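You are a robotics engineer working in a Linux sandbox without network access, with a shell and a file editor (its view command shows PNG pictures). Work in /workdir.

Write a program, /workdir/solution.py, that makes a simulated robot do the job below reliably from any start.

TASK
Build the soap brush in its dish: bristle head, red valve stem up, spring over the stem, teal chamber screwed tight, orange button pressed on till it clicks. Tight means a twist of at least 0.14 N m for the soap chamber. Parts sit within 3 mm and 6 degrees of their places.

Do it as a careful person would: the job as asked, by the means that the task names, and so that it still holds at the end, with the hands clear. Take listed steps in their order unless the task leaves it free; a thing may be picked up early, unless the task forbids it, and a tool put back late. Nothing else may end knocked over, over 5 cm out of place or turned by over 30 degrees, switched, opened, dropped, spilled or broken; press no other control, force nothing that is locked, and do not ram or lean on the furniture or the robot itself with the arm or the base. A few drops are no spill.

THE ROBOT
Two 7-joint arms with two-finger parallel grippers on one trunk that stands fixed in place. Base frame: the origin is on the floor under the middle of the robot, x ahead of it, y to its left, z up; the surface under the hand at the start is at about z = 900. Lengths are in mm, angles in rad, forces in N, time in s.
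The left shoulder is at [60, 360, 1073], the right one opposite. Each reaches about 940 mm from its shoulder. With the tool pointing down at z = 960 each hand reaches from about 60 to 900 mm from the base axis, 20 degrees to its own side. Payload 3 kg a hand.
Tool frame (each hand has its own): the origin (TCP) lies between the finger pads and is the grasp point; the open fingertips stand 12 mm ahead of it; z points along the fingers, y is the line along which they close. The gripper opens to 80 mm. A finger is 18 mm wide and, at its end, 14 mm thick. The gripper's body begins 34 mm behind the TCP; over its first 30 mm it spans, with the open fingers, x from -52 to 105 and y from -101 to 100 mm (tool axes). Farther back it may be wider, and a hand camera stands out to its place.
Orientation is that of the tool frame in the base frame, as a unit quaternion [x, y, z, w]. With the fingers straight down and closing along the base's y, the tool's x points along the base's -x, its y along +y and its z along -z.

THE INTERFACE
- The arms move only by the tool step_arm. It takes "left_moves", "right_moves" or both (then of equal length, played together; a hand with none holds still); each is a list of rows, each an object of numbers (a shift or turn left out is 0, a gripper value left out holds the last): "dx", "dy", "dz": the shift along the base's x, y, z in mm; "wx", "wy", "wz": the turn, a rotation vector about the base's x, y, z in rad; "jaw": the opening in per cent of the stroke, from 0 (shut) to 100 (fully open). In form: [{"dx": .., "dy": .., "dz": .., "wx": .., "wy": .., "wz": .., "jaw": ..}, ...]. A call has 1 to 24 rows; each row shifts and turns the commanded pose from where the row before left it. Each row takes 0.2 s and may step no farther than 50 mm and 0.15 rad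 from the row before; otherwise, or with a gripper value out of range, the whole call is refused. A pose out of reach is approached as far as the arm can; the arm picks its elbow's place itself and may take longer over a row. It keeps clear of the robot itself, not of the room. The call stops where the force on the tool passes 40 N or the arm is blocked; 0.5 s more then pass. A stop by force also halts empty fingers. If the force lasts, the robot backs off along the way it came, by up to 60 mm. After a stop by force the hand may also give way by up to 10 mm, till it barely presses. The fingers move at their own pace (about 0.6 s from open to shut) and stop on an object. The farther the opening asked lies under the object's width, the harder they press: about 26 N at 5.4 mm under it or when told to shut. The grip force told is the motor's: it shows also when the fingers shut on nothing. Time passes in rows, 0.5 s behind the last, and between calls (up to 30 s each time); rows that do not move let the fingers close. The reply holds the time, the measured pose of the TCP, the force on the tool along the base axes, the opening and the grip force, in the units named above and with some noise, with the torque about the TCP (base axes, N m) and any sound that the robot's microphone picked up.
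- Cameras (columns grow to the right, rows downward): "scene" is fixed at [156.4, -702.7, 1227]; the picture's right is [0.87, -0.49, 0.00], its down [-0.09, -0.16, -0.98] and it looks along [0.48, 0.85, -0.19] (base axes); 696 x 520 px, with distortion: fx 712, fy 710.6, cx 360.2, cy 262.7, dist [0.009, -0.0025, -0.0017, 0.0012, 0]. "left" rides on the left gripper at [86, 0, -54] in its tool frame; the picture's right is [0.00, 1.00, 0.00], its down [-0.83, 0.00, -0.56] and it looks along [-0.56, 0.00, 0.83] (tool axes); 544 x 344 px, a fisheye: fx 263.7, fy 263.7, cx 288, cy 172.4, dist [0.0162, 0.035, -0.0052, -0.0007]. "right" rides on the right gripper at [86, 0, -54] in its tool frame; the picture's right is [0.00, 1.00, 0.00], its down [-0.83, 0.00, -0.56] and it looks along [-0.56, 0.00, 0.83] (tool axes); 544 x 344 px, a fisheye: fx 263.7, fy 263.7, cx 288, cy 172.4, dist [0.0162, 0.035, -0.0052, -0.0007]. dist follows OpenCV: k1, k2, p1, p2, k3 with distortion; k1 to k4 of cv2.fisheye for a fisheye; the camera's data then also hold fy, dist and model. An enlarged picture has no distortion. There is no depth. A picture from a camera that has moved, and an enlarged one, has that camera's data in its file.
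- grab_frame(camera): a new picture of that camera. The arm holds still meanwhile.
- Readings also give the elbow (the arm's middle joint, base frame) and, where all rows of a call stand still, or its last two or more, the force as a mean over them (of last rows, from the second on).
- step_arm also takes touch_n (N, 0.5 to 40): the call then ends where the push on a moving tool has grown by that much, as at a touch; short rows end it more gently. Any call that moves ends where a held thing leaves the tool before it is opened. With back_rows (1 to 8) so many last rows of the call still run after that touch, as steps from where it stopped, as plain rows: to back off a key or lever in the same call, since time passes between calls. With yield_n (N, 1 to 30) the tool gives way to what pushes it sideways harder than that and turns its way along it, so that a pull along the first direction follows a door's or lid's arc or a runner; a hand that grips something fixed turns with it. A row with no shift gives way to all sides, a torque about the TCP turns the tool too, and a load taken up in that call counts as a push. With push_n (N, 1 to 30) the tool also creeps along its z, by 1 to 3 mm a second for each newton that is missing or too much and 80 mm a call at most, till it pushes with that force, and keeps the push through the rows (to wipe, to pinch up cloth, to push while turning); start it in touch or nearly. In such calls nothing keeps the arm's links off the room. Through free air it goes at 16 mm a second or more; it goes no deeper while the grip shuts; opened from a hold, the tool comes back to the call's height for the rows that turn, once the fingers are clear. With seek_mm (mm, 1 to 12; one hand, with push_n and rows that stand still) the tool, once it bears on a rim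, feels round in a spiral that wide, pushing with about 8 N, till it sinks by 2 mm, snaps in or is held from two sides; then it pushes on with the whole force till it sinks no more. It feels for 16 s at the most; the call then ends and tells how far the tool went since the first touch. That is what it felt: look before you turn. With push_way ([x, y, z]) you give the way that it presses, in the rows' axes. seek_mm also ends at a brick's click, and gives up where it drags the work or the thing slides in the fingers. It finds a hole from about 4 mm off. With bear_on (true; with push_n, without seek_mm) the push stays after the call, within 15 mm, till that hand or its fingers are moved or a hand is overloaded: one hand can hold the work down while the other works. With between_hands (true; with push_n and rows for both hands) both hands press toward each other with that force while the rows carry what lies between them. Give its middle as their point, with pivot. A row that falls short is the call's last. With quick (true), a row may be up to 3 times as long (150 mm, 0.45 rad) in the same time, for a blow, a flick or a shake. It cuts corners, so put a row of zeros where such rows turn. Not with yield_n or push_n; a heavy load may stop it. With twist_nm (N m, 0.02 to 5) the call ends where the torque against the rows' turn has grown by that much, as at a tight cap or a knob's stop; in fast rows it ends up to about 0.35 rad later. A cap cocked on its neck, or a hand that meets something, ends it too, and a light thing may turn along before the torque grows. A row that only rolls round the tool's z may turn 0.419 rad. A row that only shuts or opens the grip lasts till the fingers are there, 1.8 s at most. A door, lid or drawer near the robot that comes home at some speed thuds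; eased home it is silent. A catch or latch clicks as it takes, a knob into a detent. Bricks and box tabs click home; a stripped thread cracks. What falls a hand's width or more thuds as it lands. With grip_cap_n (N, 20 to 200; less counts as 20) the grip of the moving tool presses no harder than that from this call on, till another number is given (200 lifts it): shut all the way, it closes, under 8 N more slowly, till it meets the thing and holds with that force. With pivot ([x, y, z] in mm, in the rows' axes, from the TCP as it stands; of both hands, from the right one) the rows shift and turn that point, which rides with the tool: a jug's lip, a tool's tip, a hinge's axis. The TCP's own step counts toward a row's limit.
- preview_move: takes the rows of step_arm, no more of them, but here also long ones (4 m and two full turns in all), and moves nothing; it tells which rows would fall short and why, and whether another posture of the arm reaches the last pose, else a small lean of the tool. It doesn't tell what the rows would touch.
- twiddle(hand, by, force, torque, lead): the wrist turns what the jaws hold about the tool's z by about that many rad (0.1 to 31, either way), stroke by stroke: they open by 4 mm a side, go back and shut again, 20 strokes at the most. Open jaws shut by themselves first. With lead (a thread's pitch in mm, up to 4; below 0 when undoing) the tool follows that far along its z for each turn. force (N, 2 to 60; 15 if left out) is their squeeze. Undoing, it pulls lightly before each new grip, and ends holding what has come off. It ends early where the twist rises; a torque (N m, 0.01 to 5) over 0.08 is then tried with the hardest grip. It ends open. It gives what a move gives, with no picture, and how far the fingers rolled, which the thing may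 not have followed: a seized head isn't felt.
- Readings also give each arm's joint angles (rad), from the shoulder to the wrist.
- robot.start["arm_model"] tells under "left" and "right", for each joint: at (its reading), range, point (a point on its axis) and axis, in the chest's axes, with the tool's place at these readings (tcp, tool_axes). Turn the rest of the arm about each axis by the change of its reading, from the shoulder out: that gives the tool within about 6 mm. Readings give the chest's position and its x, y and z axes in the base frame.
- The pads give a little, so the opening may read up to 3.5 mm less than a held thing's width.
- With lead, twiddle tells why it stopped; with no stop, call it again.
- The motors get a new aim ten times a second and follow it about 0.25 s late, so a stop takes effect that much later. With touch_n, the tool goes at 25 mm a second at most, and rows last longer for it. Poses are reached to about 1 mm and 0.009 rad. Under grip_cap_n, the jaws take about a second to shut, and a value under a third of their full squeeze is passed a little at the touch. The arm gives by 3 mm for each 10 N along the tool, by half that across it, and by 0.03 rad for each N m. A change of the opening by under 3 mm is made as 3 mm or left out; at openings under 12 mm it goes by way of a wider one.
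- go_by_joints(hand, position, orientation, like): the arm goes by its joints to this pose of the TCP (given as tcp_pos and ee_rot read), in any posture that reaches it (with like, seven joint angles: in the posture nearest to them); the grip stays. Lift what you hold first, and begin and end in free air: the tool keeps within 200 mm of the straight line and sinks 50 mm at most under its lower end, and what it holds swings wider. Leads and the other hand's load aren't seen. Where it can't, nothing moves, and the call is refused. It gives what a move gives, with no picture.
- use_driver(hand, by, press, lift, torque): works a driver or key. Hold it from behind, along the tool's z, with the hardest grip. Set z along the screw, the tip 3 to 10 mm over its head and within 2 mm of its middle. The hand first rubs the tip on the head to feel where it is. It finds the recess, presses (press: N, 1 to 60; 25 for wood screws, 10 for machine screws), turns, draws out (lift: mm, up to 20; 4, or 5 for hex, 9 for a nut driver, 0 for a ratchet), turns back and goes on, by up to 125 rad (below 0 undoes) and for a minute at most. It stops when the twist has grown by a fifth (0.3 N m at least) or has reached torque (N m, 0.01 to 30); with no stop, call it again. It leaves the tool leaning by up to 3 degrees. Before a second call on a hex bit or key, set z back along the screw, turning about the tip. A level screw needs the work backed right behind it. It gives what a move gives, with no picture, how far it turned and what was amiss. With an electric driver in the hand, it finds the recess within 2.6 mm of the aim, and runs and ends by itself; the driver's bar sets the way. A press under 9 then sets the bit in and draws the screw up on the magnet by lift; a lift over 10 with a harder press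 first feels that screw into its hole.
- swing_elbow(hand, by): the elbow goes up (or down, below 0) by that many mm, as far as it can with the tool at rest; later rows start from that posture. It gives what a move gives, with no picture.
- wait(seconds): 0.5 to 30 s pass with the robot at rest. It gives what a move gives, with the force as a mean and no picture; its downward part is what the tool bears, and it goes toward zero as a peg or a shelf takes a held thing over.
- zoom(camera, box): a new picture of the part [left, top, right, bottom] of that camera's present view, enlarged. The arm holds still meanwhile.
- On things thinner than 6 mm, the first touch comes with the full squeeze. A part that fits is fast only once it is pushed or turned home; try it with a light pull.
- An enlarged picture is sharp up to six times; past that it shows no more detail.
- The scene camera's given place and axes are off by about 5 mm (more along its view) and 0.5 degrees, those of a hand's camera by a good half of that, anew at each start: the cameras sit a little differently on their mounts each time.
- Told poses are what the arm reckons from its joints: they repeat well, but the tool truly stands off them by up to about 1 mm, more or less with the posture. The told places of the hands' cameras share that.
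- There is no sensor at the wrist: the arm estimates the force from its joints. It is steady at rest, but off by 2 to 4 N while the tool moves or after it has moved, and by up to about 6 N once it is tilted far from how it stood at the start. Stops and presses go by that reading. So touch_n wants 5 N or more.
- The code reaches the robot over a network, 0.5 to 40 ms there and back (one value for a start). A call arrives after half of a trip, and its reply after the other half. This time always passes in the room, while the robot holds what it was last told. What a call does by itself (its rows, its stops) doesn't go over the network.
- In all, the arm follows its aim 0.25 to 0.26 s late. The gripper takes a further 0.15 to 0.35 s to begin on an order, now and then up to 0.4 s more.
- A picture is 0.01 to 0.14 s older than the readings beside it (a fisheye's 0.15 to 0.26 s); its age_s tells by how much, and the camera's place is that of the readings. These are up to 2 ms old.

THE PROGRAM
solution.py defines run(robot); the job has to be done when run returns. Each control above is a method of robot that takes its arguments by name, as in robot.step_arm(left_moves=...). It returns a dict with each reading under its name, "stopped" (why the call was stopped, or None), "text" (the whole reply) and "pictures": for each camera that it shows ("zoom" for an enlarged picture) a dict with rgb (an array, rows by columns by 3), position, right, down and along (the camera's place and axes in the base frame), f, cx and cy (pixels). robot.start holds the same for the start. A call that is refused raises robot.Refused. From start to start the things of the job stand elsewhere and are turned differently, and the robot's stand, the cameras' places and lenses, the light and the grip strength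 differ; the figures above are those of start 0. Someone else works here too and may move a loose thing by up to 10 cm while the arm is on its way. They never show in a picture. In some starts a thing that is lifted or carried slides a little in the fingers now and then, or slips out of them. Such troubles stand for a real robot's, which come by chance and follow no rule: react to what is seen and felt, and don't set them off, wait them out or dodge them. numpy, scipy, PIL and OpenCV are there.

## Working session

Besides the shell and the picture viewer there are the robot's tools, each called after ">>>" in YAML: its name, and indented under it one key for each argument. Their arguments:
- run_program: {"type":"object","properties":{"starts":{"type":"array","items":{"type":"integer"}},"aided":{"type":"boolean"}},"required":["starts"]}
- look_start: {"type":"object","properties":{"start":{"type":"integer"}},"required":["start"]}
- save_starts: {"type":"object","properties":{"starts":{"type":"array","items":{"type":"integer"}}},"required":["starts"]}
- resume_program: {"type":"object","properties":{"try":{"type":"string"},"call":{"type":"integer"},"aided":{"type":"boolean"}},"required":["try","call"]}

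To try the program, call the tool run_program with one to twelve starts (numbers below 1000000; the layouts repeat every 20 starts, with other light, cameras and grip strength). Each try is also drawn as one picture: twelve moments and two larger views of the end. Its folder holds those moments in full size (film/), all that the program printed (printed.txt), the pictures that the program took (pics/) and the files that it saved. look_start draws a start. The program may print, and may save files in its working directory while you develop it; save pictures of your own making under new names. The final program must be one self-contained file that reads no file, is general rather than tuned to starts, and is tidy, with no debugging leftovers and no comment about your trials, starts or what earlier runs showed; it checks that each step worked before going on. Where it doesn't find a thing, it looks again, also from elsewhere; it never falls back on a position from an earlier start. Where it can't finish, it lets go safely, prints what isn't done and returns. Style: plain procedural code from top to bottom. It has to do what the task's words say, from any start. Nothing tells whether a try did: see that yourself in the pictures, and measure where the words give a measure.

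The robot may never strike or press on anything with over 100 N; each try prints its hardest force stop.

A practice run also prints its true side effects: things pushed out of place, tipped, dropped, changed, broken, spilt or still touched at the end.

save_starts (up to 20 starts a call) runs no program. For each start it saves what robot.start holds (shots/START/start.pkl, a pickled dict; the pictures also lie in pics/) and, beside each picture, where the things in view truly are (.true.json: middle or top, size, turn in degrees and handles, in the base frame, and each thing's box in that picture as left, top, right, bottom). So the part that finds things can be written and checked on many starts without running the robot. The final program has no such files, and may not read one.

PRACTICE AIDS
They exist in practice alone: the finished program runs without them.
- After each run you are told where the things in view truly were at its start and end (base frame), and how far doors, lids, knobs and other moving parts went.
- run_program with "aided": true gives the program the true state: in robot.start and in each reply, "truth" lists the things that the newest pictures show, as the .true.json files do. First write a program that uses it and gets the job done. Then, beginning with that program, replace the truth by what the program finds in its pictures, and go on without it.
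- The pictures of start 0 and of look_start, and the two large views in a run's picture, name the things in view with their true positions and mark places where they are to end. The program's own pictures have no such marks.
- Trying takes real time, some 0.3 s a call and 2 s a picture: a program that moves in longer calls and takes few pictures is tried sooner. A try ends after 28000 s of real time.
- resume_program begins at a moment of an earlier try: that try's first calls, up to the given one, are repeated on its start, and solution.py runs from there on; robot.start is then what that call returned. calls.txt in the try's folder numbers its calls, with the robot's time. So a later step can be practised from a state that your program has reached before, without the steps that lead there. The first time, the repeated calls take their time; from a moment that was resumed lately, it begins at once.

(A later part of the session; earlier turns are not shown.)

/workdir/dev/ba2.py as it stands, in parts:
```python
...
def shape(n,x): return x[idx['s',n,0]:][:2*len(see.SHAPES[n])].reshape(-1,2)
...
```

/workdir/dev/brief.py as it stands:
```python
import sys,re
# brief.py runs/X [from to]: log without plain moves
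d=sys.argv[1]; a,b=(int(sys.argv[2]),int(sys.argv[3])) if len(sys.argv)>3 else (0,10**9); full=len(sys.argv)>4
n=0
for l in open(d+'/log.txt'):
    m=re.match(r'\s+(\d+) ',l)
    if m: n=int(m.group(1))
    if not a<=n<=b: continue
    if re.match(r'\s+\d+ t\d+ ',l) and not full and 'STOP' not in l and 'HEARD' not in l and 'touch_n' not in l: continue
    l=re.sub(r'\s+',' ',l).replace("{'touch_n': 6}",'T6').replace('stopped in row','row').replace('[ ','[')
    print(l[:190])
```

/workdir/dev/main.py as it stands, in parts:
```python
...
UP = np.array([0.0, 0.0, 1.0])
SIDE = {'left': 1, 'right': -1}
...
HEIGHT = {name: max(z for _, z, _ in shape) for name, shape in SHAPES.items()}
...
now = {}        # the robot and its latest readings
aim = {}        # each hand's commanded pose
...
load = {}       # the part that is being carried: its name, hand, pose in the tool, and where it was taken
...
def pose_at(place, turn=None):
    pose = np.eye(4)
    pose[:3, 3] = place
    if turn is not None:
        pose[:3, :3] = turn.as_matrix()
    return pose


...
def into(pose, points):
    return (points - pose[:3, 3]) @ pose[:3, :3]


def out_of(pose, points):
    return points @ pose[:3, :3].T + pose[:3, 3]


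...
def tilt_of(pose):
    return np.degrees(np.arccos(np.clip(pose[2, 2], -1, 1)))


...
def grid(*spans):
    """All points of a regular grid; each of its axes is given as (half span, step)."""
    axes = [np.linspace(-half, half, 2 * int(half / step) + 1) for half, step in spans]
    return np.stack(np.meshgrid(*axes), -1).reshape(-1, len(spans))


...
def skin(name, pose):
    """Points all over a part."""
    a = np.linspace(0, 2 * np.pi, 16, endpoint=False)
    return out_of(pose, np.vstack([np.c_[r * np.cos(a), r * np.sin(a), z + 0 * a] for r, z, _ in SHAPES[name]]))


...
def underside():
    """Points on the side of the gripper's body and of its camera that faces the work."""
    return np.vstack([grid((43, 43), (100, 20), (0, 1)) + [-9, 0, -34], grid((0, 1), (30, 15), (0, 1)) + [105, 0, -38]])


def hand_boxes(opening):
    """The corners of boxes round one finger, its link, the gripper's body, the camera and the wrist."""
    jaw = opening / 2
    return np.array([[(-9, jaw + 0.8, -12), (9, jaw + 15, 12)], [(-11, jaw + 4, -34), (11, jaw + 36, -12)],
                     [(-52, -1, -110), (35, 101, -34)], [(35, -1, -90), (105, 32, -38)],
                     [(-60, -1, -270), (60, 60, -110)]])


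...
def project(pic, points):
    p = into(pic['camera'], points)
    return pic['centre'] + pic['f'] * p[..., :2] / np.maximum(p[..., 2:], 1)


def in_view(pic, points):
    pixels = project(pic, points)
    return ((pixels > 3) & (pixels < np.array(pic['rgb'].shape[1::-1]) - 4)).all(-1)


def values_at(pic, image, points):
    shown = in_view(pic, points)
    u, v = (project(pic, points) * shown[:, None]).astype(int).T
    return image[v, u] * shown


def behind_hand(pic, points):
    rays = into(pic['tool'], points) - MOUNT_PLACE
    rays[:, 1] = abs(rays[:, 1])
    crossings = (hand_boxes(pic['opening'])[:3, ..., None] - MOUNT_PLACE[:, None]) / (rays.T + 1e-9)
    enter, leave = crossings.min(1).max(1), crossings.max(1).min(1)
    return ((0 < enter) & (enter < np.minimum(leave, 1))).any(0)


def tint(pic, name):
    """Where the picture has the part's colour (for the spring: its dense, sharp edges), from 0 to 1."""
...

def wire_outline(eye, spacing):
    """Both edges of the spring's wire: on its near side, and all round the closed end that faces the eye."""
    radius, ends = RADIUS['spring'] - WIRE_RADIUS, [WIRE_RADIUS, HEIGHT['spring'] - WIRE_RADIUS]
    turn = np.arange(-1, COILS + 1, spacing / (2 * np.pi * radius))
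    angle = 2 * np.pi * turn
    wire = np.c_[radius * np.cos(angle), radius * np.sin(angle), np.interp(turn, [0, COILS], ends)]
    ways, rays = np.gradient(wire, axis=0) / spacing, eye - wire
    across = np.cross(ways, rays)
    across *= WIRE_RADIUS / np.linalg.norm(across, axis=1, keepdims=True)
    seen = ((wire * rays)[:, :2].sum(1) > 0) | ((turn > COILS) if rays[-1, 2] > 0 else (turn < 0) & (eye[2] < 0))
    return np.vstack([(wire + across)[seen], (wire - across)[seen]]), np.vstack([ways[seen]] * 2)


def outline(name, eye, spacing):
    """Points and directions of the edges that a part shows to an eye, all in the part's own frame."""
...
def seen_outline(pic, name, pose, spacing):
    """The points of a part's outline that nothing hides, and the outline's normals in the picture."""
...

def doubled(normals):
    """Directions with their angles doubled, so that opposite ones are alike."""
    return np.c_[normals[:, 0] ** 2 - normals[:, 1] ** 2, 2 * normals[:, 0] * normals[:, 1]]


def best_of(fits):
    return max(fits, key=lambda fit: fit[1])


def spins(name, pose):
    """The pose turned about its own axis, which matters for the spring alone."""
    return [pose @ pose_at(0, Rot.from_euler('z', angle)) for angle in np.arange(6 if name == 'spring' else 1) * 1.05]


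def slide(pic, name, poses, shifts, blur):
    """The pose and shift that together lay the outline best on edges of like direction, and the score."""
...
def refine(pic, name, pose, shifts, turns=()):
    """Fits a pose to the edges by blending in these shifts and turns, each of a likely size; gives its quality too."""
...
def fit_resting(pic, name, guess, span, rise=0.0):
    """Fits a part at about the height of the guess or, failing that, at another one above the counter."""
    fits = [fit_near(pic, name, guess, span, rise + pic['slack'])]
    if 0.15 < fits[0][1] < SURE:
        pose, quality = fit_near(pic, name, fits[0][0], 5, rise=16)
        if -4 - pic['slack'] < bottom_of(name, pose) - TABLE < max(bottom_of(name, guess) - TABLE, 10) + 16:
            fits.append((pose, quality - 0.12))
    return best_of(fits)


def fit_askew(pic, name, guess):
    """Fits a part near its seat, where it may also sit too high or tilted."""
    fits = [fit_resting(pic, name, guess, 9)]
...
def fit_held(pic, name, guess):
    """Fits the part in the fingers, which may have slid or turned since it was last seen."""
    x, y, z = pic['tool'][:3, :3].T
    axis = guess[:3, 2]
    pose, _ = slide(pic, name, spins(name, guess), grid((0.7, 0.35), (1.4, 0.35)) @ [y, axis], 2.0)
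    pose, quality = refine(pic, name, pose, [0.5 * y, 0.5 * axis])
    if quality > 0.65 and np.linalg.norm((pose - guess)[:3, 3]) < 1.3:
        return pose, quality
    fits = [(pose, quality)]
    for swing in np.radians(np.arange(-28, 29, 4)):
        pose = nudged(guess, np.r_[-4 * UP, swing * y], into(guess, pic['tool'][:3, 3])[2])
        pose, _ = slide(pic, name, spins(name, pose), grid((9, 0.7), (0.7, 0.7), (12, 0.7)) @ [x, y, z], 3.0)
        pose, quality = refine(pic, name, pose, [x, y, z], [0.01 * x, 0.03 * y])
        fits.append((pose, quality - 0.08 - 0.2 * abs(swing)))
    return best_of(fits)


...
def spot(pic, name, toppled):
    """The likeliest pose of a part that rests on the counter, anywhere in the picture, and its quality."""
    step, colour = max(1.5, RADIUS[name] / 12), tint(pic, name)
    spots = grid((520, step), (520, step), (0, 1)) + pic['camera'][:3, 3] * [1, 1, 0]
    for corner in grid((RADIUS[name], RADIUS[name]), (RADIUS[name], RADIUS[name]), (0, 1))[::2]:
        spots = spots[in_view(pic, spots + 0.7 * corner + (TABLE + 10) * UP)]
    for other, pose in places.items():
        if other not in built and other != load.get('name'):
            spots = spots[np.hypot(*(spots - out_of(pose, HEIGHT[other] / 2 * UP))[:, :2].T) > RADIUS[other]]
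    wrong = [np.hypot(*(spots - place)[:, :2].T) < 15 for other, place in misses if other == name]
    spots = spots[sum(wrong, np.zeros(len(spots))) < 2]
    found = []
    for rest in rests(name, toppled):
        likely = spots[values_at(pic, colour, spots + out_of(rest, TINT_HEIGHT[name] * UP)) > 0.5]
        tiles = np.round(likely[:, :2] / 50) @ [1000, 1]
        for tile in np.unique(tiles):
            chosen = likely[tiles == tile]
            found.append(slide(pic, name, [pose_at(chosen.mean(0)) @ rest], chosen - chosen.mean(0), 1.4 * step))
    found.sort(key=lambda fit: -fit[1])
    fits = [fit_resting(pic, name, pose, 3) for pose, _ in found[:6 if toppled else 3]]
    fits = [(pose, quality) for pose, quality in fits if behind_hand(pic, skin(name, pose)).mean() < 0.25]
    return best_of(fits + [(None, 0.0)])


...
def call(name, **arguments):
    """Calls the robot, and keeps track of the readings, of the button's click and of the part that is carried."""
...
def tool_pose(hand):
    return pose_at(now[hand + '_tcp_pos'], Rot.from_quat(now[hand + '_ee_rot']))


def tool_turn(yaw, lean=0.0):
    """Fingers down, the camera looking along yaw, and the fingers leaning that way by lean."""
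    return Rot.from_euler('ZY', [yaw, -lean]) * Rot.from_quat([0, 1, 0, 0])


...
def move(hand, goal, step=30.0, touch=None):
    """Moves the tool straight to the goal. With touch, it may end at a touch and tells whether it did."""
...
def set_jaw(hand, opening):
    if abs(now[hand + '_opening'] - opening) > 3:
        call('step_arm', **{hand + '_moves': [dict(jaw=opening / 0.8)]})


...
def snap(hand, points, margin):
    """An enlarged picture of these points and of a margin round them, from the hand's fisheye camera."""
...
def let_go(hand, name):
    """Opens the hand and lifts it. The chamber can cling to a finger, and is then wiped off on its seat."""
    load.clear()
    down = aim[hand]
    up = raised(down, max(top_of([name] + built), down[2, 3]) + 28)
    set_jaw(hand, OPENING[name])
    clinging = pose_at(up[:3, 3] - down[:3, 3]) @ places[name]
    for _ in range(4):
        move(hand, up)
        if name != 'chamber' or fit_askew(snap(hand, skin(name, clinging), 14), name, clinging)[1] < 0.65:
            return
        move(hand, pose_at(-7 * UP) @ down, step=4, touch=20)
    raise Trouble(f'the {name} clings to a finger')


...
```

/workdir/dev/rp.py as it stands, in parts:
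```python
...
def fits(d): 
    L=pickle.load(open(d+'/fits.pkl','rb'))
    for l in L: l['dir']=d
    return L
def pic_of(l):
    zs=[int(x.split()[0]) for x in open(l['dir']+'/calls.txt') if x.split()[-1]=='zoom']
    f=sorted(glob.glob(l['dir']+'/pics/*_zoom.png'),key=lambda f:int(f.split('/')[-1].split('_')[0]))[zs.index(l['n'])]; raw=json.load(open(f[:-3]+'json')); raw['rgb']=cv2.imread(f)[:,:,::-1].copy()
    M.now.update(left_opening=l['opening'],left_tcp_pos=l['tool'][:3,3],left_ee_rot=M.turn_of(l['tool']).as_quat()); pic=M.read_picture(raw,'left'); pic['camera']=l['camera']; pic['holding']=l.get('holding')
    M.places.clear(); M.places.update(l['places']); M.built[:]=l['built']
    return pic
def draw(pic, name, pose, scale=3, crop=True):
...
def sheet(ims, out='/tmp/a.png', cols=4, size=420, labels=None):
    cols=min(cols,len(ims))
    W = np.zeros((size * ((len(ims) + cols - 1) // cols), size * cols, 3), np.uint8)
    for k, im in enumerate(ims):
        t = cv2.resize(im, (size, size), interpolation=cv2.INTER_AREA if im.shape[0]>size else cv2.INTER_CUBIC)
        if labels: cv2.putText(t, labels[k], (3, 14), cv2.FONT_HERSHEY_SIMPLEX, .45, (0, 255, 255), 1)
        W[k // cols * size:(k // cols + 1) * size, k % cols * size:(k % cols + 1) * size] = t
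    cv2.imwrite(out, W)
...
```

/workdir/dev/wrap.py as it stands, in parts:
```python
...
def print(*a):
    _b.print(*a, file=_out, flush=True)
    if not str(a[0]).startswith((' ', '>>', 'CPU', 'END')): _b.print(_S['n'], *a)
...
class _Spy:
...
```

```bash
cd /workdir && python3 dev/brief.py runs/027_start5 40 100| cut -c1-200; echo; python3 dev/brief.py runs/027_start14 36 210| cut -c1-200
```

```text
 45 t72 l n8 [515.4 6.7 1027.1] yaw-63 lean0.3 o0.0 F[0.6 0.1 -0.7] Tz0.04 STOP DROP 
Trouble: the valve slipped out of the fingers. 
>> free_hands 
>> review 
 48 fit_resting dish q1.15 [391.2 21.0 900.0 t0.0] true [392 21 900-916 t0] 0.1s 
 49 fit_askew head q1.00 [390.8 20.7 905.0 t0.0] true [391 21 905-951 t0] 0.1s 
 50 fit_askew valve q0.46 [386.7 24.9 939.0 t0.0] true [537 -37 897-921 t90] 1.0s 
>> search 
 53 spot valve q1.05 [535.0 -37.1 908.9 t90.0] true [537 -37 897-921 t90] 1.2s 
>> pick valve 
Trouble: no hand can get at the valve. 
>> free_hands 
>> review 
 55 fit_resting dish q1.16 [391.2 20.9 900.0 t0.0] true [392 21 900-916 t0] 0.1s 
 56 fit_askew head q0.99 [390.8 20.6 905.0 t0.0] true [391 21 905-951 t0] 0.1s 
 57 fit_askew valve q0.47 [386.7 24.8 939.0 t0.0] true [537 -37 897-921 t90] 0.9s 
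>> search 
 59 spot valve q1.02 [535.3 -37.6 908.9 t90.0] true [537 -37 897-921 t90] 0.9s 
>> pick valve 
Trouble: no hand can get at the valve. 
>> free_hands 
>> review 
 61 fit_resting dish q1.16 [391.5 20.6 900.0 t0.0] true [392 21 900-916 t0] 0.1s 
 62 fit_askew head q1.00 [391.0 20.4 905.0 t0.0] true [391 21 905-951 t0] 0.1s 
 63 fit_askew valve q0.47 [386.7 24.6 939.0 t0.0] true [537 -37 897-921 t90] 0.8s 
>> search 
 65 spot valve q0.73 [546.7 -60.0 908.9 t90.0] true [537 -37 897-921 t90] 1.5s 
 66 spot valve q0.64 [514.5 -51.1 922.2 t90.0] true [537 -37 897-921 t90] 0.8s 
 68 spot valve q1.05 [546.7 -59.9 908.9 t90.0] true [537 -37 897-921 t90] 1.0s 
>> pick valve 
Trouble: no hand can get at the valve. 
>> free_hands 
>> review 
 70 fit_resting dish q1.14 [391.4 20.6 900.0 t0.0] true [392 21 900-916 t0] 0.1s 
 71 fit_askew head q0.97 [390.9 20.3 905.0 t0.0] true [391 21 905-951 t0] 0.1s 
 72 fit_askew valve q0.48 [386.6 24.5 939.0 t0.0] true [537 -37 897-921 t90] 1.0s 
>> pick valve 
 75 fit_resting valve q0.35 [387.1 24.0 936.7 t0.0] true [537 -37 897-921 t90] 0.1s 
Trouble: the valve is not where it was seen. 
>> free_hands 
>> review 
 77 fit_resting dish q1.16 [391.2 20.8 900.0 t0.0] true [392 21 900-916 t0] 0.1s 
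 78 fit_askew head q1.00 [390.7 20.6 905.0 t0.0] true [391 21 905-951 t0] 0.1s 
 79 fit_askew valve q0.46 [386.5 24.8 939.0 t0.0] true [537 -37 897-921 t90] 0.7s 
>> search 
 85 spot valve q0.77 [545.4 -59.4 908.9 t90.0] true [537 -37 897-921 t90] 1.8s 
 91 spot valve q0.74 [548.0 -59.6 908.9 t90.0] true [537 -37 897-921 t90] 1.3s 
 94 spot valve q0.75 [548.0 -59.6 908.9 t90.0] true [537 -37 897-921 t90] 1.4s 
>> pick valve 
Trouble: no hand can get at the valve. 
Not done: valve not in place, spring not in place, chamber not in place, button not in place, chamber not tight, button not clicked. 
>> free_hands 
CPU 49.810978539 set() 
END dish[392 21 900-916 t0] head[391 21 905-951 t0] valve[537 -37 897-921 t90] spring[488 84 900-924 t0] chamber[501 -68 900-952 t0] button[541 -134 900-923 t0] 

 39 t61 l n10 [498.8 -40.8 1028. ] yaw-42 lean0.5 o0.0 F[-1. -2.4 -0.1] Tz0.03 STOP DROP 
Trouble: the valve slipped out of the fingers. 
>> free_hands 
>> review 
 42 fit_resting dish q1.20 [560.2 -164.3 900.0 t0.0] true [560 -165 900-916 t0] 0.1s 
 43 fit_askew head q1.10 [560.4 -164.2 905.0 t0.0] true [560 -165 905-951 t0] 0.1s 
 44 fit_askew valve q0.35 [556.9 -160.6 937.2 t0.0] true [489 -33 900-944 t0] 1.1s 
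>> search 
 47 spot valve q1.17 [489.1 -31.3 900.0 t0.0] true [489 -33 900-944 t0] 1.7s 
>> pick valve 
 50 fit_resting valve q1.04 [489.1 -32.1 900.0 t0.0] true [489 -33 900-944 t0] 0.1s 
 52 t84 l n9 T6 [489. -32. 934.6] yaw-132 lean0.4 o27.8 F[-0.6 -0.2 2.5] Tz-0.09 
>> put valve 
 56 fit_held valve q0.95 [560.7 -163.8 972.0 t0.4] true [561 -165 972-1016 t0] held [0.3 0.2 34.7] guess [0.3 0. 34.5] 0.0s 
 56 fit_near head q1.11 [560.3 -164.3 905.0 t0.0] true [560 -165 905-951 t0] 0.1s 
 58 t93 l n9 T6 [560.8 -164.4 973.6] yaw-47 lean0.7 o7.2 F[-1.6 0.3 1.5] Tz0.05 STOP row 9 (left h 
 61 fit_askew valve q1.20 [560.8 -164.3 939.0 t0.0] true [561 -165 939-983 t0] 0.1s 
>> pick spring 
 64 fit_resting spring q1.03 [529.0 -34.5 900.0 t0.0] true [529 -35 900-924 t0] 0.2s 
 66 fit_resting spring q1.18 [529.1 -34.5 900.0 t0.0] true [529 -35 900-924 t0] 0.1s 
 68 t110 l n18 T6 [529.1 -34.5 920.8] yaw5 lean0.2 o24.2 F[-1.1 -0.7 1.9] Tz-0.09 
Trouble: the fingers did not close on the spring. 
>> free_hands 
>> review 
 73 fit_resting dish q1.21 [560.1 -164.2 900.0 t0.0] true [560 -165 900-916 t0] 0.1s 
 74 fit_askew head q1.15 [560.6 -164.2 905.0 t0.0] true [560 -165 905-951 t0] 0.1s 
 75 fit_askew valve q1.17 [561.0 -164.0 939.0 t0.0] true [561 -165 939-983 t0] 0.0s 
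>> pick spring 
 78 fit_resting spring q0.01 [531.9 -29.7 900.0 t0.0] true [569 57 900-924 t0] 0.1s 
Trouble: the spring is not where it was seen. 
>> free_hands 
>> review 
 80 fit_resting dish q1.21 [559.7 -164.6 900.0 t0.0] true [560 -165 900-916 t0] 0.1s 
 81 fit_askew head q1.10 [560.5 -164.3 905.0 t0.0] true [560 -165 905-951 t0] 0.1s 
 82 fit_askew valve q1.16 [561.0 -164.4 939.0 t0.0] true [561 -165 939-983 t0] 0.1s 
 83 fit_askew spring q0.13 [554.3 -156.4 957.0 t0.0] true [569 57 900-924 t0] 4.9s 
>> search 
 86 spot spring q1.25 [568.5 58.2 900.0 t0.0] true [569 57 900-924 t0] 1.3s 
>> pick spring 
 89 fit_resting spring q1.11 [568.3 57.2 900.0 t0.0] true [569 57 900-924 t0] 0.1s 
 91 fit_resting spring q1.05 [568.1 57.5 900.0 t0.0] true [569 57 900-924 t0] 0.2s 
 93 t149 l n18 T6 [568.2 57.8 920.6] yaw-91 lean0.2 o23.8 F[0.1 -0.5 3.3] Tz0.09 
>> put spring 
 100 t160 l n10 [567.3 29.6 1043.6] yaw-85 lean0.1 o0.0 F[-0.6 -0.4 0.4] Tz-0.07 STOP DROP 
Trouble: the spring slipped out of the fingers. 
>> free_hands 
>> review 
 103 fit_resting dish q1.17 [560.2 -164.5 900.0 t0.0] true [560 -165 900-916 t0] 0.1s 
 104 fit_askew head q1.12 [560.6 -164.5 905.0 t0.0] true [560 -165 905-951 t0] 0.1s 
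 105 fit_askew valve q1.12 [560.8 -164.5 939.0 t0.0] true [561 -165 939-983 t0] 0.1s 
 106 fit_askew spring q0.14 [554.4 -156.6 957.0 t0.0] true [554 131 915-935 t90] 5.0s 
>> search 
 109 spot spring q0.97 [564.6 130.8 907.2 t90.1] true [554 131 915-935 t90] 1.8s 
>> pick spring 
 112 fit_resting spring q0.88 [553.7 130.3 924.3 t90.1] true [554 131 915-935 t90] 1.9s 
 114 t187 l n16 T6 [553.3 134.5 932.8] yaw-78 lean17.1 o23.8 F[-1.6 -2.2 -1.8] Tz0.08 
>> put spring 
 119 fit_held spring q1.07 [524.1 -184.3 1017.6 t14.2] true [521 -187 1021-1045 t0] held [-13.9 -0.1 19.2] guess [-13. 0. 13.] 1.8s 
 119 fit_near valve q0.96 [560.8 -164.9 939.0 t0.0] true [561 -165 939-983 t0] 0.0s 
 122 t202 l n14 T6 [553.6 -169.7 1001.5] yaw-151 lean58.8 o13.9 F[-1.3 -1.4 2.2] Tz0.21 STOP row 8 (left h 
 125 fit_held spring q1.03 [530.0 -172.3 1005.0 t0.1] true [527 -174 1007-1035 t14] held [-13.8 -0.1 19.1] guess [-13.9 -0.1 19.2] 0.0s 
 125 fit_near valve q1.12 [561.3 -164.4 939.0 t0.0] true [561 -165 939-983 t0] 0.1s 
 128 t209 l n13 T6 [552.5 -167.3 1001.6] yaw-166 lean58.7 o13.9 F[0.5 -1.5 2.8] Tz0.2 STOP row 7 (left h 
 131 fit_held spring q1.01 [530.6 -171.6 1005.1 t0.1] true [528 -173 1008-1036 t14] held [-13.8 -0.2 19.2] guess [-13.8 -0.1 19.1] 0.0s 
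 131 fit_near valve q1.12 [561.3 -164.6 939.0 t0.0] true [561 -165 939-983 t0] 0.0s 
 134 t216 l n14 T6 [551. -167.7 1001.5] yaw-166 lean58.7 o13.9 F[-1.6 -1.1 4.6] Tz0.13 STOP row 7 (left h 
 137 fit_held spring q1.06 [531.1 -171.8 1004.5 t0.5] true [528 -173 1007-1035 t14] held [-13.8 -0.2 19.1] guess [-13.8 -0.2 19.2] 0.0s 
 137 fit_near valve q1.12 [561.3 -164.5 939.0 t0.0] true [561 -165 939-983 t0] 0.1s 
 140 t223 l n14 T6 [554.3 -167.2 1001.3] yaw-166 lean58.6 o13.9 F[-0.6 -0.9 3. ] Tz0.18 STOP row 7 (left h 
 143 fit_held spring q1.08 [531.1 -172.1 1005.4 t0.1] true [528 -173 1008-1036 t14] held [-13.6 -0.2 19. ] guess [-13.8 -0.2 19.1] 0.0s 
 143 fit_near valve q1.11 [561.3 -164.7 939.0 t0.0] true [561 -165 939-983 t0] 0.1s 
 146 t230 l n14 T6 [549.7 -168.1 1001.3] yaw-166 lean58.7 o13.9 F[-1.7 0.5 2.3] Tz-0.05 STOP row 7 (left h 
 149 fit_held spring q1.11 [530.7 -172.0 1003.8 t0.0] true [528 -173 1007-1035 t14] held [-14.5 0.1 19.6] guess [-13.6 -0.2 19. ] 0.0s 
 149 fit_near valve q1.13 [561.3 -164.4 939.0 t0.0] true [561 -165 939-983 t0] 0.1s 
 152 t236 l n13 T6 [555.4 -165.9 1000.9] yaw-167 lean58.9 o13.9 F[0. 0.5 1.7] Tz-0.01 STOP row 8 (left h 
Trouble: the spring does not go in. 
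>> free_hands 
 156 t249 l n24 T6 [552.9 134.2 932.7] yaw-78 lean17.5 o13.9 F[0.4 0.6 3.4] Tz0.03 STOP row 24 (left 
>> review 
 160 fit_resting dish q1.22 [560.1 -164.3 900.0 t0.0] true [560 -165 900-916 t0] 0.1s 
 161 fit_askew head q1.10 [560.4 -164.4 905.0 t0.0] true [560 -165 905-951 t0] 0.1s 
 162 fit_askew valve q1.19 [560.9 -164.5 939.0 t0.0] true [561 -165 939-983 t0] 0.1s 
>> pick spring 
>> calibrate right 
 165 fit_resting dish q1.24 [560.1 -162.3 895.7 t0.0] true [560 -165 900-916 t0] 0.4s 
 167 fit_resting dish q1.19 [557.4 -164.4 895.5 t0.0] true [560 -165 900-916 t0] 0.4s 
 169 fit_resting dish q1.25 [559.0 -167.0 895.4 t0.0] true [560 -165 900-916 t0] 0.4s 
 offsets {'left': array([0.9, 1.1, 3.9]), 'right': array([-0.8, -2.4, -4.5])} 
 172 fit_resting spring q0.85 [548.9 130.3 918.4 t76.2] true [549 129 916-934 t90] 0.6s 
 174 t285 r n17 T6 [547.9 135.7 932.4] yaw100 lean29.9 o23.8 F[2.2 1.7 0.8] Tz-0.18 STOP row 17 (right 
Trouble: the hand met something beside the spring. 
>> free_hands 
>> review 
 177 fit_resting dish q1.17 [559.7 -164.8 900.0 t0.0] true [560 -165 900-916 t0] 0.1s 
 178 fit_askew head q1.08 [560.6 -165.0 905.0 t0.0] true [560 -165 905-951 t0] 0.1s 
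 179 fit_askew valve q1.27 [561.2 -165.2 939.0 t0.0] true [561 -165 939-983 t0] 0.1s 
>> pick spring 
 181 fit_resting spring q0.84 [548.6 130.2 918.4 t76.2] true [549 129 916-935 t90] 0.6s 
 183 t304 r n17 T6 [548.4 135.7 932.2] yaw99 lean30.3 o23.8 F[1.7 1.9 0.3] Tz-0.03 STOP row 17 (right 
Trouble: the hand met something beside the spring. 
>> free_hands 
>> review 
 186 fit_resting dish q1.19 [559.8 -164.7 900.0 t0.0] true [560 -165 900-916 t0] 0.1s 
 187 fit_askew head q1.11 [560.6 -164.8 905.0 t0.0] true [560 -165 905-951 t0] 0.1s 
 188 fit_askew valve q1.22 [561.4 -164.9 939.0 t0.0] true [561 -165 939-983 t0] 0.1s 
>> pick spring 
 190 fit_resting spring q0.82 [548.9 130.5 918.4 t76.2] true [549 129 916-935 t90] 0.6s 
 192 t323 r n17 T6 [548.1 135.5 932.2] yaw100 lean29.8 o23.8 F[0.9 1.2 0.3] Tz0.02 STOP row 17 (right 
Trouble: the hand met something beside the spring. 
>> free_hands 
>> review 
 195 fit_resting dish q1.18 [560.0 -164.6 900.0 t0.0] true [560 -165 900-916 t0] 0.1s 
 196 fit_askew head q1.09 [560.8 -164.8 905.0 t0.0] true [560 -165 905-951 t0] 0.1s 
 197 fit_askew valve q1.24 [561.6 -164.9 939.0 t0.0] true [561 -165 939-983 t0] 0.1s 
>> pick spring 
 199 fit_resting spring q0.80 [548.9 130.7 918.4 t76.2] true [549 129 916-935 t90] 0.6s 
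 201 t343 r n17 T6 [547.6 135.9 932.2] yaw101 lean30.2 o23.8 F[2.1 1.4 -0.3] Tz-0.09 STOP row 17 (right 
Trouble: the hand met something beside the spring. 
Not done: spring not in place, chamber not in place, button not in place, chamber not tight, button not clicked. 
>> free_hands 
CPU 77.2059408 set() 
END dish[560 -165 900-916 t0] head[560 -165 905-951 t0] valve[561 -165 939-983 t0] spring[549 129 916-935 t90] chamber[625 -44 900-952 t0] button[476 -71 900-923 t0] 
```

```bash
cd /workdir && sed -i "s|    zs=\[int|    zs=[int|" dev/rp.py && cat > /tmp/t1.py <<'EOF'
import sys; sys.path.insert(0,'dev')
from rp import *
ims=[];lab=[]
L=fits('runs/027_start14')
for l in L:
    if l['n'] in (112,119) and l['name']=='spring':
        pic=pic_of(l); pic['tool']=l['tool']; pic['slack']=0
        ims.append(draw(pic,'spring',l['pose'])); lab.append(f"{l['n']} fit")
        ims.append(draw(pic,'spring',l['args'][0])); lab.append(f"{l['n']} guess")
        print(l['n'], l['truth']['valve spring'], M.out_of(l['args'][0],12*M.UP), M.out_of(l['pose'],12*M.UP), l['tool'][:3,3])
L=fits('runs/027_start5')
for l in L:
    if l['n'] in (53,68,72) and l['name']=='valve':
        pic=pic_of(l); pic['tool']=l['tool']; pic['slack']=0
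        ims.append(draw(pic,'valve',l['pose'],crop=l['n']==72)); lab.append(f"{l['n']} fit")
sheet(ims,labels=lab)
EOF
python3 /tmp/t1.py
```

```text
112 {'name': 'valve spring', 'centre': [554.0, 131.0, 925.0], 'size': [15.0, 15.0, 24.0], 'yaw': -168.0, 'tilt': 90, 'foot_top_z': [915.0, 935.0]} [564.55 130.77 907.2 ] [553.7  130.27 924.28] [ 563.5  136.2 1010.3]
119 {'name': 'valve spring', 'centre': [521.0, -187.0, 1033.0], 'size': [15.0, 15.0, 24.0], 'yaw': 54.0, 'tilt': 0, 'foot_top_z': [1021.0, 1045.0]} [ 521.76 -185.66 1032.39] [ 524.1  -184.31 1029.24] [ 514.2 -189.8 1036.6]
```

View /tmp/a.png

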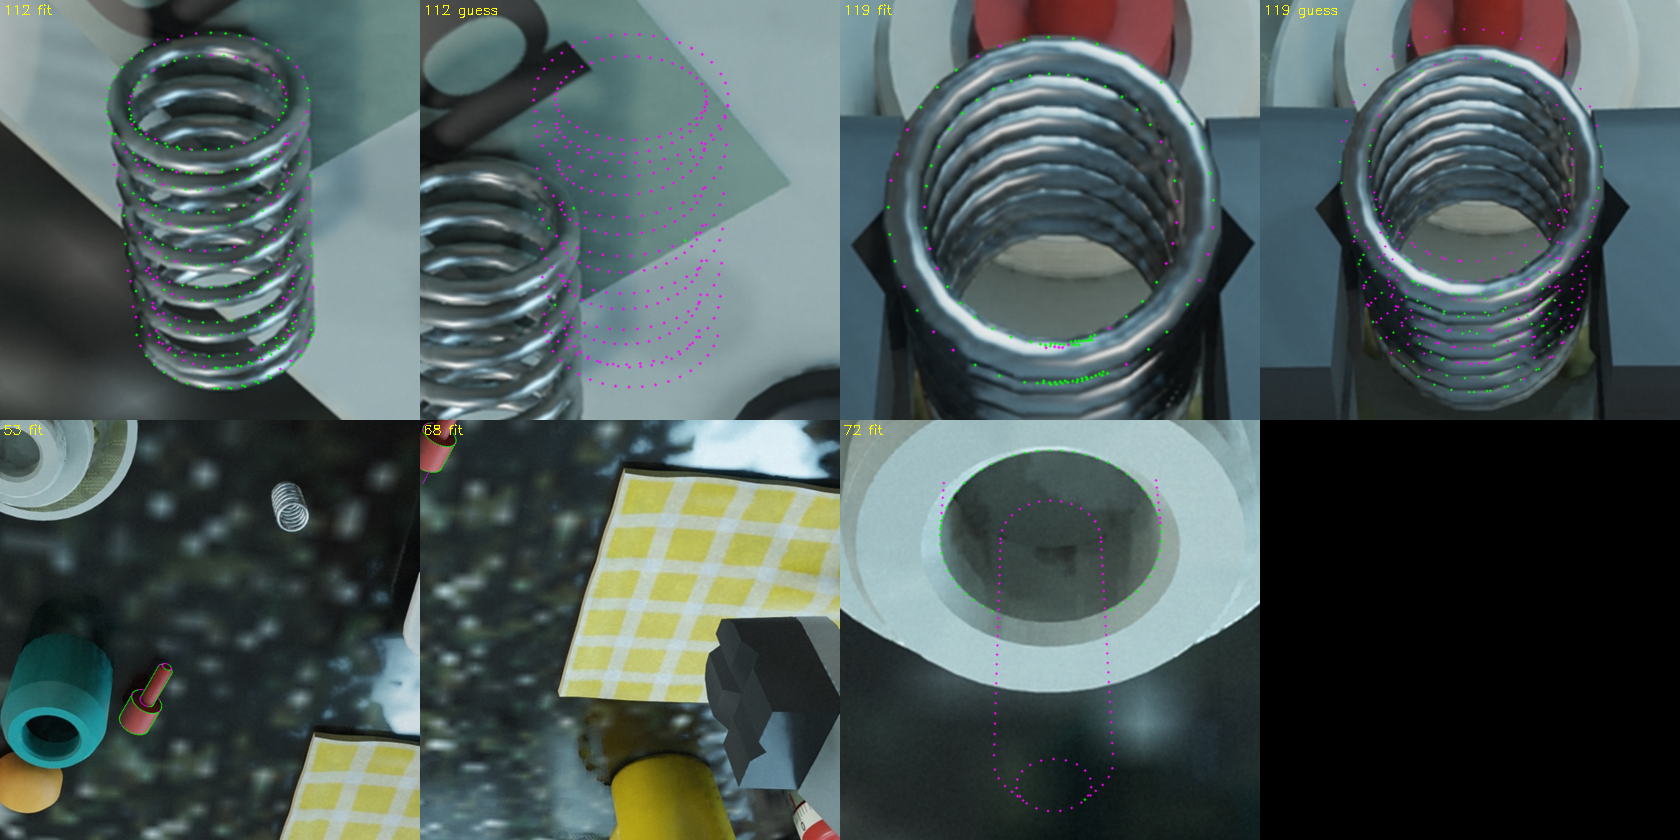

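```bash
cd /workdir && cat > dev/exp30.py <<'EOF'

def run(robot):
    r = _Spy(robot)
    now.update(r.start, robot=r); aim.update({h: tool_pose(h) for h in SIDE})
    cam = r.start['pictures']['scene']; eye = np.array(cam['position'])
    spot_ = eye + 480 * np.array([cam['along'][0], cam['along'][1], 0]) / np.hypot(*cam['along'][:2]); spot_[2] = eye[2] - 45
    b = np.arctan2(*(spot_ - eye)[1::-1])
    for yaw in (b, b - np.pi / 2):
        move('right', pose_at(spot_, tool_turn(yaw)))
        for o in (80, 24):
            set_jaw('right', o)
            p = into(pose_at(eye, Rot.from_matrix(np.array([cam['right'], cam['down'], cam['along']]).T)), spot_ + 60 * UP)
            u, v = cam['cx'] + cam['f'] * p[0] / p[2], cam['cy'] + cam['f'] * p[1] / p[2]
            call('zoom', camera='scene', box=[int(u - 190), max(int(v - 130), 0), int(u + 190), int(v + 130)])
            _b.print(now['right_tcp_pos'], now['right_ee_rot'])
EOF
cat dev/main.py dev/wrap.py dev/exp30.py > solution.py
```

```text
(no output)
```

>>> run_program:
  starts: [0]
  aided: true

```text
start 0: the program ran to its end; ended at 10 s after 9 calls; force stops 0; side effects: none; picture: runs/028_start0/film.png
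truly, at the start (base frame, mm): brush dish middle [576.0, -16.0, 908.0], turned -64.0 degrees; bristle head middle [632.0, 106.0, 923.0], turned 133.0 degrees; brush valve middle [748.0, 152.0, 922.0], turned 114.0 degrees; valve spring middle [586.0, -98.0, 912.0], turned -167.0 degrees; soap chamber middle [645.0, -176.0, 926.0], turned -9.0 degrees; push button middle [690.0, -31.0, 912.0], turned 59.0 degrees; kitchen scale tare button middle [797.0, -29.0, 919.0], slid to -0.0 (shut 0.0, open 2.0); dish cloth middle [845.0, -222.0, 904.0], its own corners [[750.0, -128.0, 903.0], [751.0, -317.0, 904.0], [939.0, -314.0, 903.0], [937.0, -130.0, 903.0]], 100% lying open; mug of coffee middle [840.0, -435.0, 947.0], turned -120.0 degrees
truly, at the end (base frame, mm): brush dish middle [576.0, -16.0, 908.0], turned -64.0 degrees; bristle head middle [632.0, 106.0, 923.0], turned 133.0 degrees; brush valve middle [748.0, 152.0, 922.0], turned 114.0 degrees; valve spring middle [586.0, -98.0, 912.0], turned -167.0 degrees; soap chamber middle [645.0, -176.0, 926.0], turned -9.0 degrees; push button middle [690.0, -31.0, 912.0], turned 59.0 degrees; kitchen scale tare button middle [797.0, -29.0, 919.0], slid to -0.0 (shut 0.0, open 2.0)
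truly, parts that move: kitchen scale tare button slides from 0 (shut) to 2 (open) mm: -0 at the start, -0 to -0 on the way, -0 at the end
[392.6, -284.6, 1181.5] [-0.503, 0.864, 0.0, 0.002]
[392.6, -284.6, 1181.5] [-0.503, 0.864, 0.0, 0.002]
[392.6, -285.4, 1182.1] [0.254, 0.967, 0.0, -0.001]
[392.6, -285.4, 1182.1] [0.254, 0.967, 0.0, -0.001]
```

```bash
cd /workdir && cat > /tmp/t2.py <<'EOF'
import sys; sys.path.insert(0,'dev')
from rp import *
fs=sorted(glob.glob('runs/028_start0/pics/*_zoom.png'))
tools=[([392.6, -284.6, 1181.5],[-0.503, 0.864, 0.0, 0.002])]*2+[([392.6, -285.4, 1182.1],[0.254, 0.967, 0.0, -0.001])]*2
ims=[]
for k,(f,(p,q)) in enumerate(zip(fs,tools)):
    if k==3: continue
    raw=json.load(open(f[:-3]+'json')); im=cv2.imread(f); s=1.3
    im=cv2.resize(im,None,fx=s,fy=s,interpolation=cv2.INTER_CUBIC)
    pic=dict(camera=M.pose_at(raw['position'],M.Rot.from_matrix(np.array([raw['right'],raw['down'],raw['along']]).T)),f=raw['f'],centre=(raw['cx'],raw['cy']))
    T=M.pose_at(p,M.Rot.from_quat(q)); ax=np.array([0,1,0]) if k<2 else np.array([1,0,0])
    for z in range(-120,21,20):
        for a in range(-120,121,20):
            u,v=(M.project(pic,M.out_of(T,a*ax+z*M.UP))+.5)*s
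            cv2.circle(im,(int(u),int(v)),3 if a and z else 5,(0,0,255) if a and z else (0,255,255),-1)
    print(im.shape); ims.append(im)
h=max(i.shape[0] for i in ims)
cv2.imwrite('/tmp/a.png',np.hstack([np.pad(i,((0,h-i.shape[0]),(0,0),(0,0))) for i in ims[1:]]))
EOF
python3 /tmp/t2.py
```

```text
(672, 905, 3)
(672, 905, 3)
(672, 905, 3)
```

View /tmp/a.png

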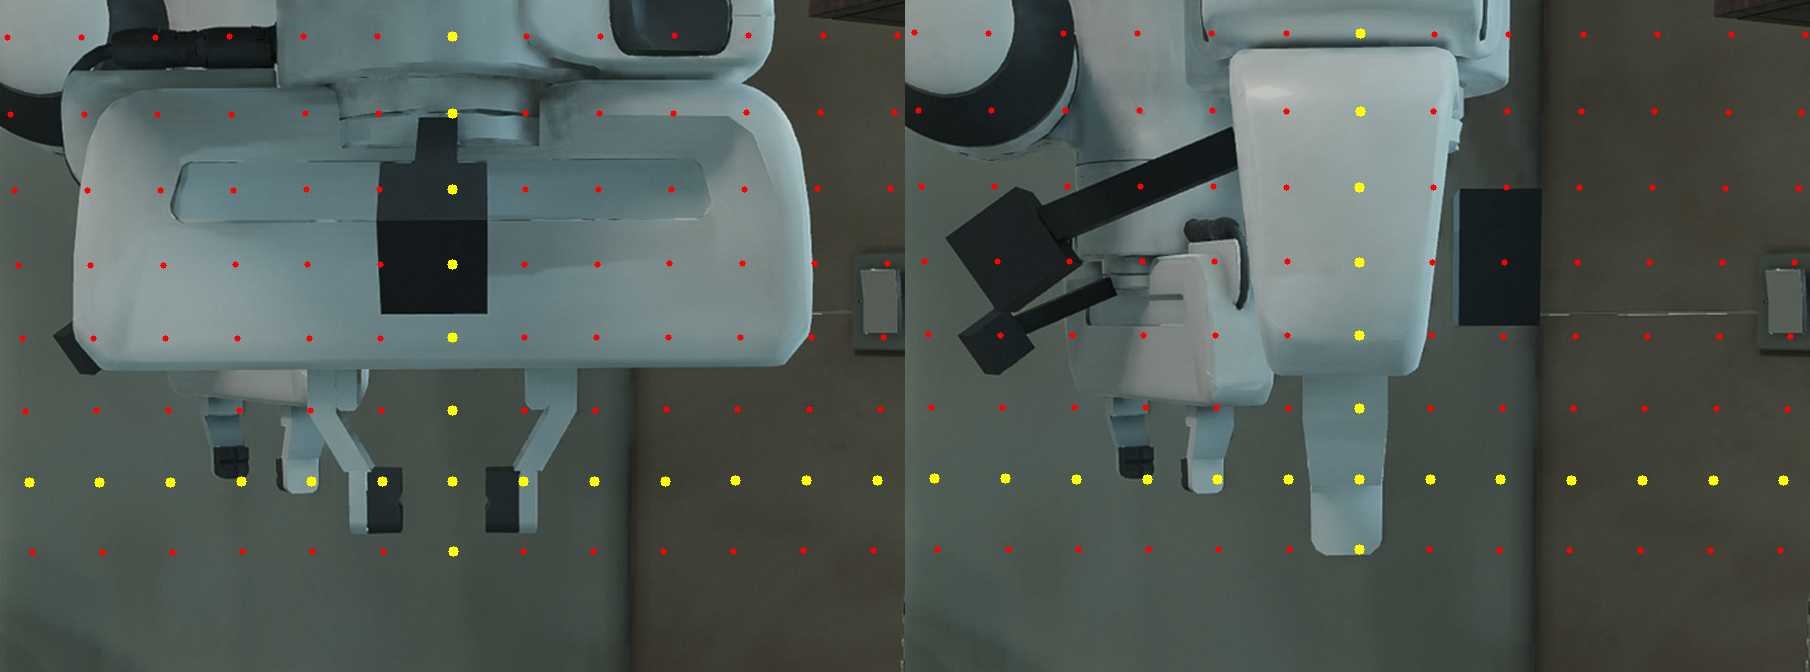

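```bash
cd /workdir && cp dev/main.py dev/main_v3.py
python3 - <<'EOF'
p='/workdir/dev/main.py'; s=open(p).read()
def rep(a,b):
    global s
    assert s.count(a)==1,(s.count(a),a)
    s=s.replace(a,b)
rep("""    return np.vstack([grid((43, 43), (100, 20), (0, 1)) + [-9, 0, -34], grid((0, 1), (30, 15), (0, 1)) + [105, 0, -38]])
""","""    row = grid((0, 1), (20, 10), (0, 1))
    return np.vstack([grid((22, 22), (100, 20), (0, 1)) + [0, 0, -34], row + [-53, 0, -42], row + [105, 0, -44]])
""")
rep('''    """The corners of boxes round one finger, its link, the gripper's body, the camera and the wrist."""
    jaw = opening / 2
    return np.array([[(-9, jaw + 0.8, -12), (9, jaw + 15, 12)], [(-11, jaw + 4, -34), (11, jaw + 36, -12)],
                     [(-52, -1, -110), (35, 101, -34)], [(35, -1, -90), (105, 32, -38)],
                     [(-60, -1, -270), (60, 60, -110)]])
''','''    """The corners of boxes round one finger, its link, the gripper's body, its fittings and the wrist."""
    jaw = opening / 2
    return np.array([[(-9, jaw + 0.8, -12), (9, jaw + 15, 12)], [(-11, jaw + 4, -34), (11, jaw + 28, -8)],
                     [(-27, -1, -110), (27, 101, -34)], [(-53, -1, -95), (112, 26, -43)],
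                     [(-60, -1, -270), (60, 60, -110)]])
''')
rep('''def wire_outline(eye, spacing):''','''def coloured(pic, name, pose):
    """Whether the part's colour shows where the upper half of its axis lies in the picture."""
    axis = out_of(pose, np.outer(np.linspace(0.5, 0.95, 6) * HEIGHT[name], UP))
    return name == 'spring' or values_at(pic, tint(pic, name), axis).max() > 0.5


def wire_outline(eye, spacing):''')
rep("""            fits.append((pose, quality - 0.12))
    return best_of(fits)


def fit_held""","""            fits.append((pose, quality - 0.12))
    pose, quality = best_of(fits)
    return pose, quality * coloured(pic, name, pose)


def fit_held""")
rep("""    axis = guess[:3, 2]
    pose, _ = slide(pic, name, spins(name, guess), grid((0.7, 0.35), (1.4, 0.35)) @ [y, axis], 2.0)
    pose, quality = refine(pic, name, pose, [0.5 * y, 0.5 * axis])
    if quality > 0.65 and np.linalg.norm((pose - guess)[:3, 3]) < 1.3:
        return pose, quality
    fits = [(pose, quality)]
""","""    sinking = guess[:3, 2] if abs(guess[:3, 2] @ z) > 0.7 else z
    pose, _ = slide(pic, name, spins(name, guess), grid((0.7, 0.35), (1.4, 0.35)) @ [y, sinking], 2.0)
    pose, quality = refine(pic, name, pose, [0.5 * y, 0.5 * sinking])
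    if quality > 0.65 and np.linalg.norm((pose - guess)[:3, 3]) < 1.3:
        return pose, quality
    fits, usual = [(pose, quality)], len(seen_outline(pic, name, guess, 1.0)[0]) + 1
""")
rep("""        fits.append((pose, quality - 0.08 - 0.2 * abs(swing)))
""","""        shown = min(len(seen_outline(pic, name, pose, 1.0)[0]) / usual, 1)
        fits.append((pose, quality * np.sqrt(shown) - 0.08 - 0.2 * abs(swing)))
""")
rep("""    fits = [(pose, quality) for pose, quality in fits if behind_hand(pic, skin(name, pose)).mean() < 0.25]
    return best_of(fits + [(None, 0.0)])
""","""    shown = [(in_view(pic, skin(name, pose)) & ~behind_hand(pic, skin(name, pose))).mean() for pose, _ in fits]
    return best_of([fit for fit, share in zip(fits, shown) if share > 0.8] + [(None, 0.0)])
""")
rep("""        if name != 'chamber' or fit_askew(snap(hand, skin(name, clinging), 14), name, clinging)[1] < 0.65:
            return
""","""        if name != 'chamber':
            return
        pic = snap(hand, skin(name, clinging), 14)
        if not coloured(pic, name, clinging) or fit_askew(pic, name, clinging)[1] < 0.65:
            return
""")
open(p,'w').write(s)
EOF
cat > /tmp/t3.py <<'EOF'
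import sys; sys.path.insert(0,'dev')
from rp import *
for d in sorted(glob.glob('runs/02[567]_*')):
    out=[]
    for l in fits(d):
        if l['f']=='fit_askew' and l['name']!='spring':
            try: pic=pic_of(l)
            except Exception as e: continue
            pic['tool']=l['tool']
            axis = M.out_of(l['pose'], np.outer(np.linspace(0.5, 0.95, 6) * M.HEIGHT[l['name']], M.UP))
            v=M.values_at(pic, M.tint(pic,l['name']), axis)
            g=M.coloured(pic,l['name'],l['args'][0])
            out.append(f"{l['name'][:2]}{l['q']:.2f}:{(v>.5).sum()}{'+' if g else '-'}")
    print(d[5:],' '.join(out))
L=fits('runs/027_start14')
for l in L:
    if l['n']==119 and l['f']=='fit_held':
        pic=pic_of(l); pic['tool']=l['tool']; pic['slack']=0
        p,q=M.fit_held(pic,'spring',l['args'][0]); print(q,M.out_of(p,12*M.UP),M.tilt_of(p))
EOF
python3 /tmp/t3.py
```

```text
025_start16 he1.18:6+ va1.10:6+ ch0.22:0- ch1.18:4+ ch0.60:0- ch0.21:0- bu1.04:6+ bu1.13:6+
025_start17 he1.12:4+ va0.95:6+ ch0.17:0- ch0.95:2+ ch0.15:0+ ch0.15:0- bu0.85:6+ bu0.96:6+
026_start17 he1.06:4+ he1.03:5+ va0.44:0- va0.94:6+ he0.95:2+ va0.93:6+ ch0.15:0- ch0.88:2+ ch0.14:0- bu0.90:6+ bu0.96:6+
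026_start5 he1.12:5+ he1.02:5+ va0.44:0- va0.91:6+ he0.93:2+ va0.87:6+ ch0.12:0- ch0.88:2+ ch0.11:0- ch0.13:0- bu1.08:6+ bu1.06:6+
027_start14 he1.12:6+ he1.10:6+ va0.35:0- va1.20:6+ he1.15:2+ va1.17:6+ he1.10:2+ va1.16:6+ he1.12:3+ va1.12:6+ he1.10:2+ va1.19:6+ he1.08:2+ va1.27:6+ he1.11:2+ va1.22:6+ he1.09:2+ va1.24:6+
027_start5 he1.06:6+ he1.00:6+ va0.46:0- he0.99:6+ va0.47:0- he1.00:6+ va0.47:0- he0.97:6+ va0.48:0- he1.00:6+ va0.46:0-
0.8873546230491278 [ 520.63 -186.33 1032.8 ] 0.21560543023538417
```

```bash
cd /workdir && python3 - <<'EOF'
p='/workdir/dev/main.py'; s=open(p).read()
a=s.index("def coloured("); b=s.index("def wire_outline")
s=s[:a]+s[b:]
s=s.replace('''def doubled(normals):''','''def coloured(pic, name, pose):
    """Whether the part's colour shows along its outline."""
    points, _ = seen_outline(pic, name, pose, 1.0)
    return name == 'spring' or values_at(pic, tint(pic, name), points).sum() > 0.2 * len(points)


def doubled(normals):''')
open(p,'w').write(s)
EOF
cat > /tmp/t3.py <<'EOF'
import sys; sys.path.insert(0,'dev')
from rp import *
for d in sorted(glob.glob('runs/02[567]_*')):
    out=[]
    for l in fits(d):
        if l['f']=='fit_askew' or (l['f']=='fit_resting' and l['name']=='chamber' and 'button' in l['built']):
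            try: pic=pic_of(l)
            except Exception as e: continue
            pic['tool']=l['tool']
            v=[M.values_at(pic, M.tint(pic,l['name']), M.seen_outline(pic,l['name'],p,1.0)[0]).mean() for p in (l['pose'],l['args'][0])]
            out.append(f"{l['name'][:2]}{l['q']:.1f}:{v[0]:.2f}/{v[1]:.2f}")
    print(d[5:],' '.join(out))
EOF
python3 /tmp/t3.py
```

```text
025_start16 he1.2:0.91/0.90 va1.1:0.75/0.70 sp0.9:0.86/0.83 ch0.2:0.15/0.16 ch1.2:0.85/0.84 ch0.6:0.18/0.15 ch0.2:0.14/0.15 bu1.0:0.69/0.53 ch1.4:0.62/0.61 bu1.1:0.54/0.40
025_start17 he1.1:0.94/0.93 va0.9:0.75/0.77 sp0.9:0.80/0.78 ch0.2:0.30/0.18 ch1.0:0.88/0.81 ch0.2:0.22/0.15 ch0.1:0.16/0.16 bu0.8:0.67/0.54 ch1.0:0.62/0.61 bu1.0:0.50/0.39
026_start17 he1.1:0.91/0.90 he1.0:0.95/0.94 va0.4:0.00/0.00 va0.9:0.75/0.80 he0.9:0.88/0.89 va0.9:0.76/0.81 sp0.1:0.12/0.03 sp1.0:0.94/0.95 ch0.2:0.27/0.17 ch0.9:0.90/0.85 ch0.1:0.23/0.14 bu0.9:0.66/0.50 ch1.0:0.61/0.61 bu1.0:0.49/0.40
026_start5 he1.1:0.94/0.94 he1.0:0.96/0.96 va0.4:0.00/0.00 va0.9:0.73/0.71 he0.9:0.91/0.91 va0.9:0.73/0.75 sp0.1:0.13/0.03 sp1.1:0.78/0.75 ch0.1:0.17/0.16 ch0.9:0.90/0.89 ch0.1:0.20/0.17 ch0.1:0.16/0.16 bu1.1:0.56/0.54 ch0.9:0.60/0.60 bu1.1:0.58/0.33
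027_start14 he1.1:0.93/0.93 he1.1:0.95/0.95 va0.4:0.00/0.00 va1.2:0.76/0.75 he1.1:0.91/0.90 va1.2:0.76/0.70 he1.1:0.91/0.91 va1.2:0.76/0.80 sp0.1:0.13/0.03 he1.1:0.91/0.91 va1.1:0.74/0.75 sp0.1:0.13/0.03 he1.1:0.90/0.90 va1.2:0.75/0.75 he1.1:0.93/0.91 va1.3:0.68/0.68 he1.1:0.93/0.93 va1.2:0.69/0.72 he1.1:0.93/0.93 va1.2:0.69/0.72
027_start5 he1.1:0.96/0.95 he1.0:0.96/0.97 va0.5:0.00/0.00 he1.0:0.97/0.96 va0.5:0.00/0.00 he1.0:0.97/0.96 va0.5:0.00/0.00 he1.0:0.97/0.97 va0.5:0.00/0.00 he1.0:0.96/0.97 va0.5:0.00/0.00
```

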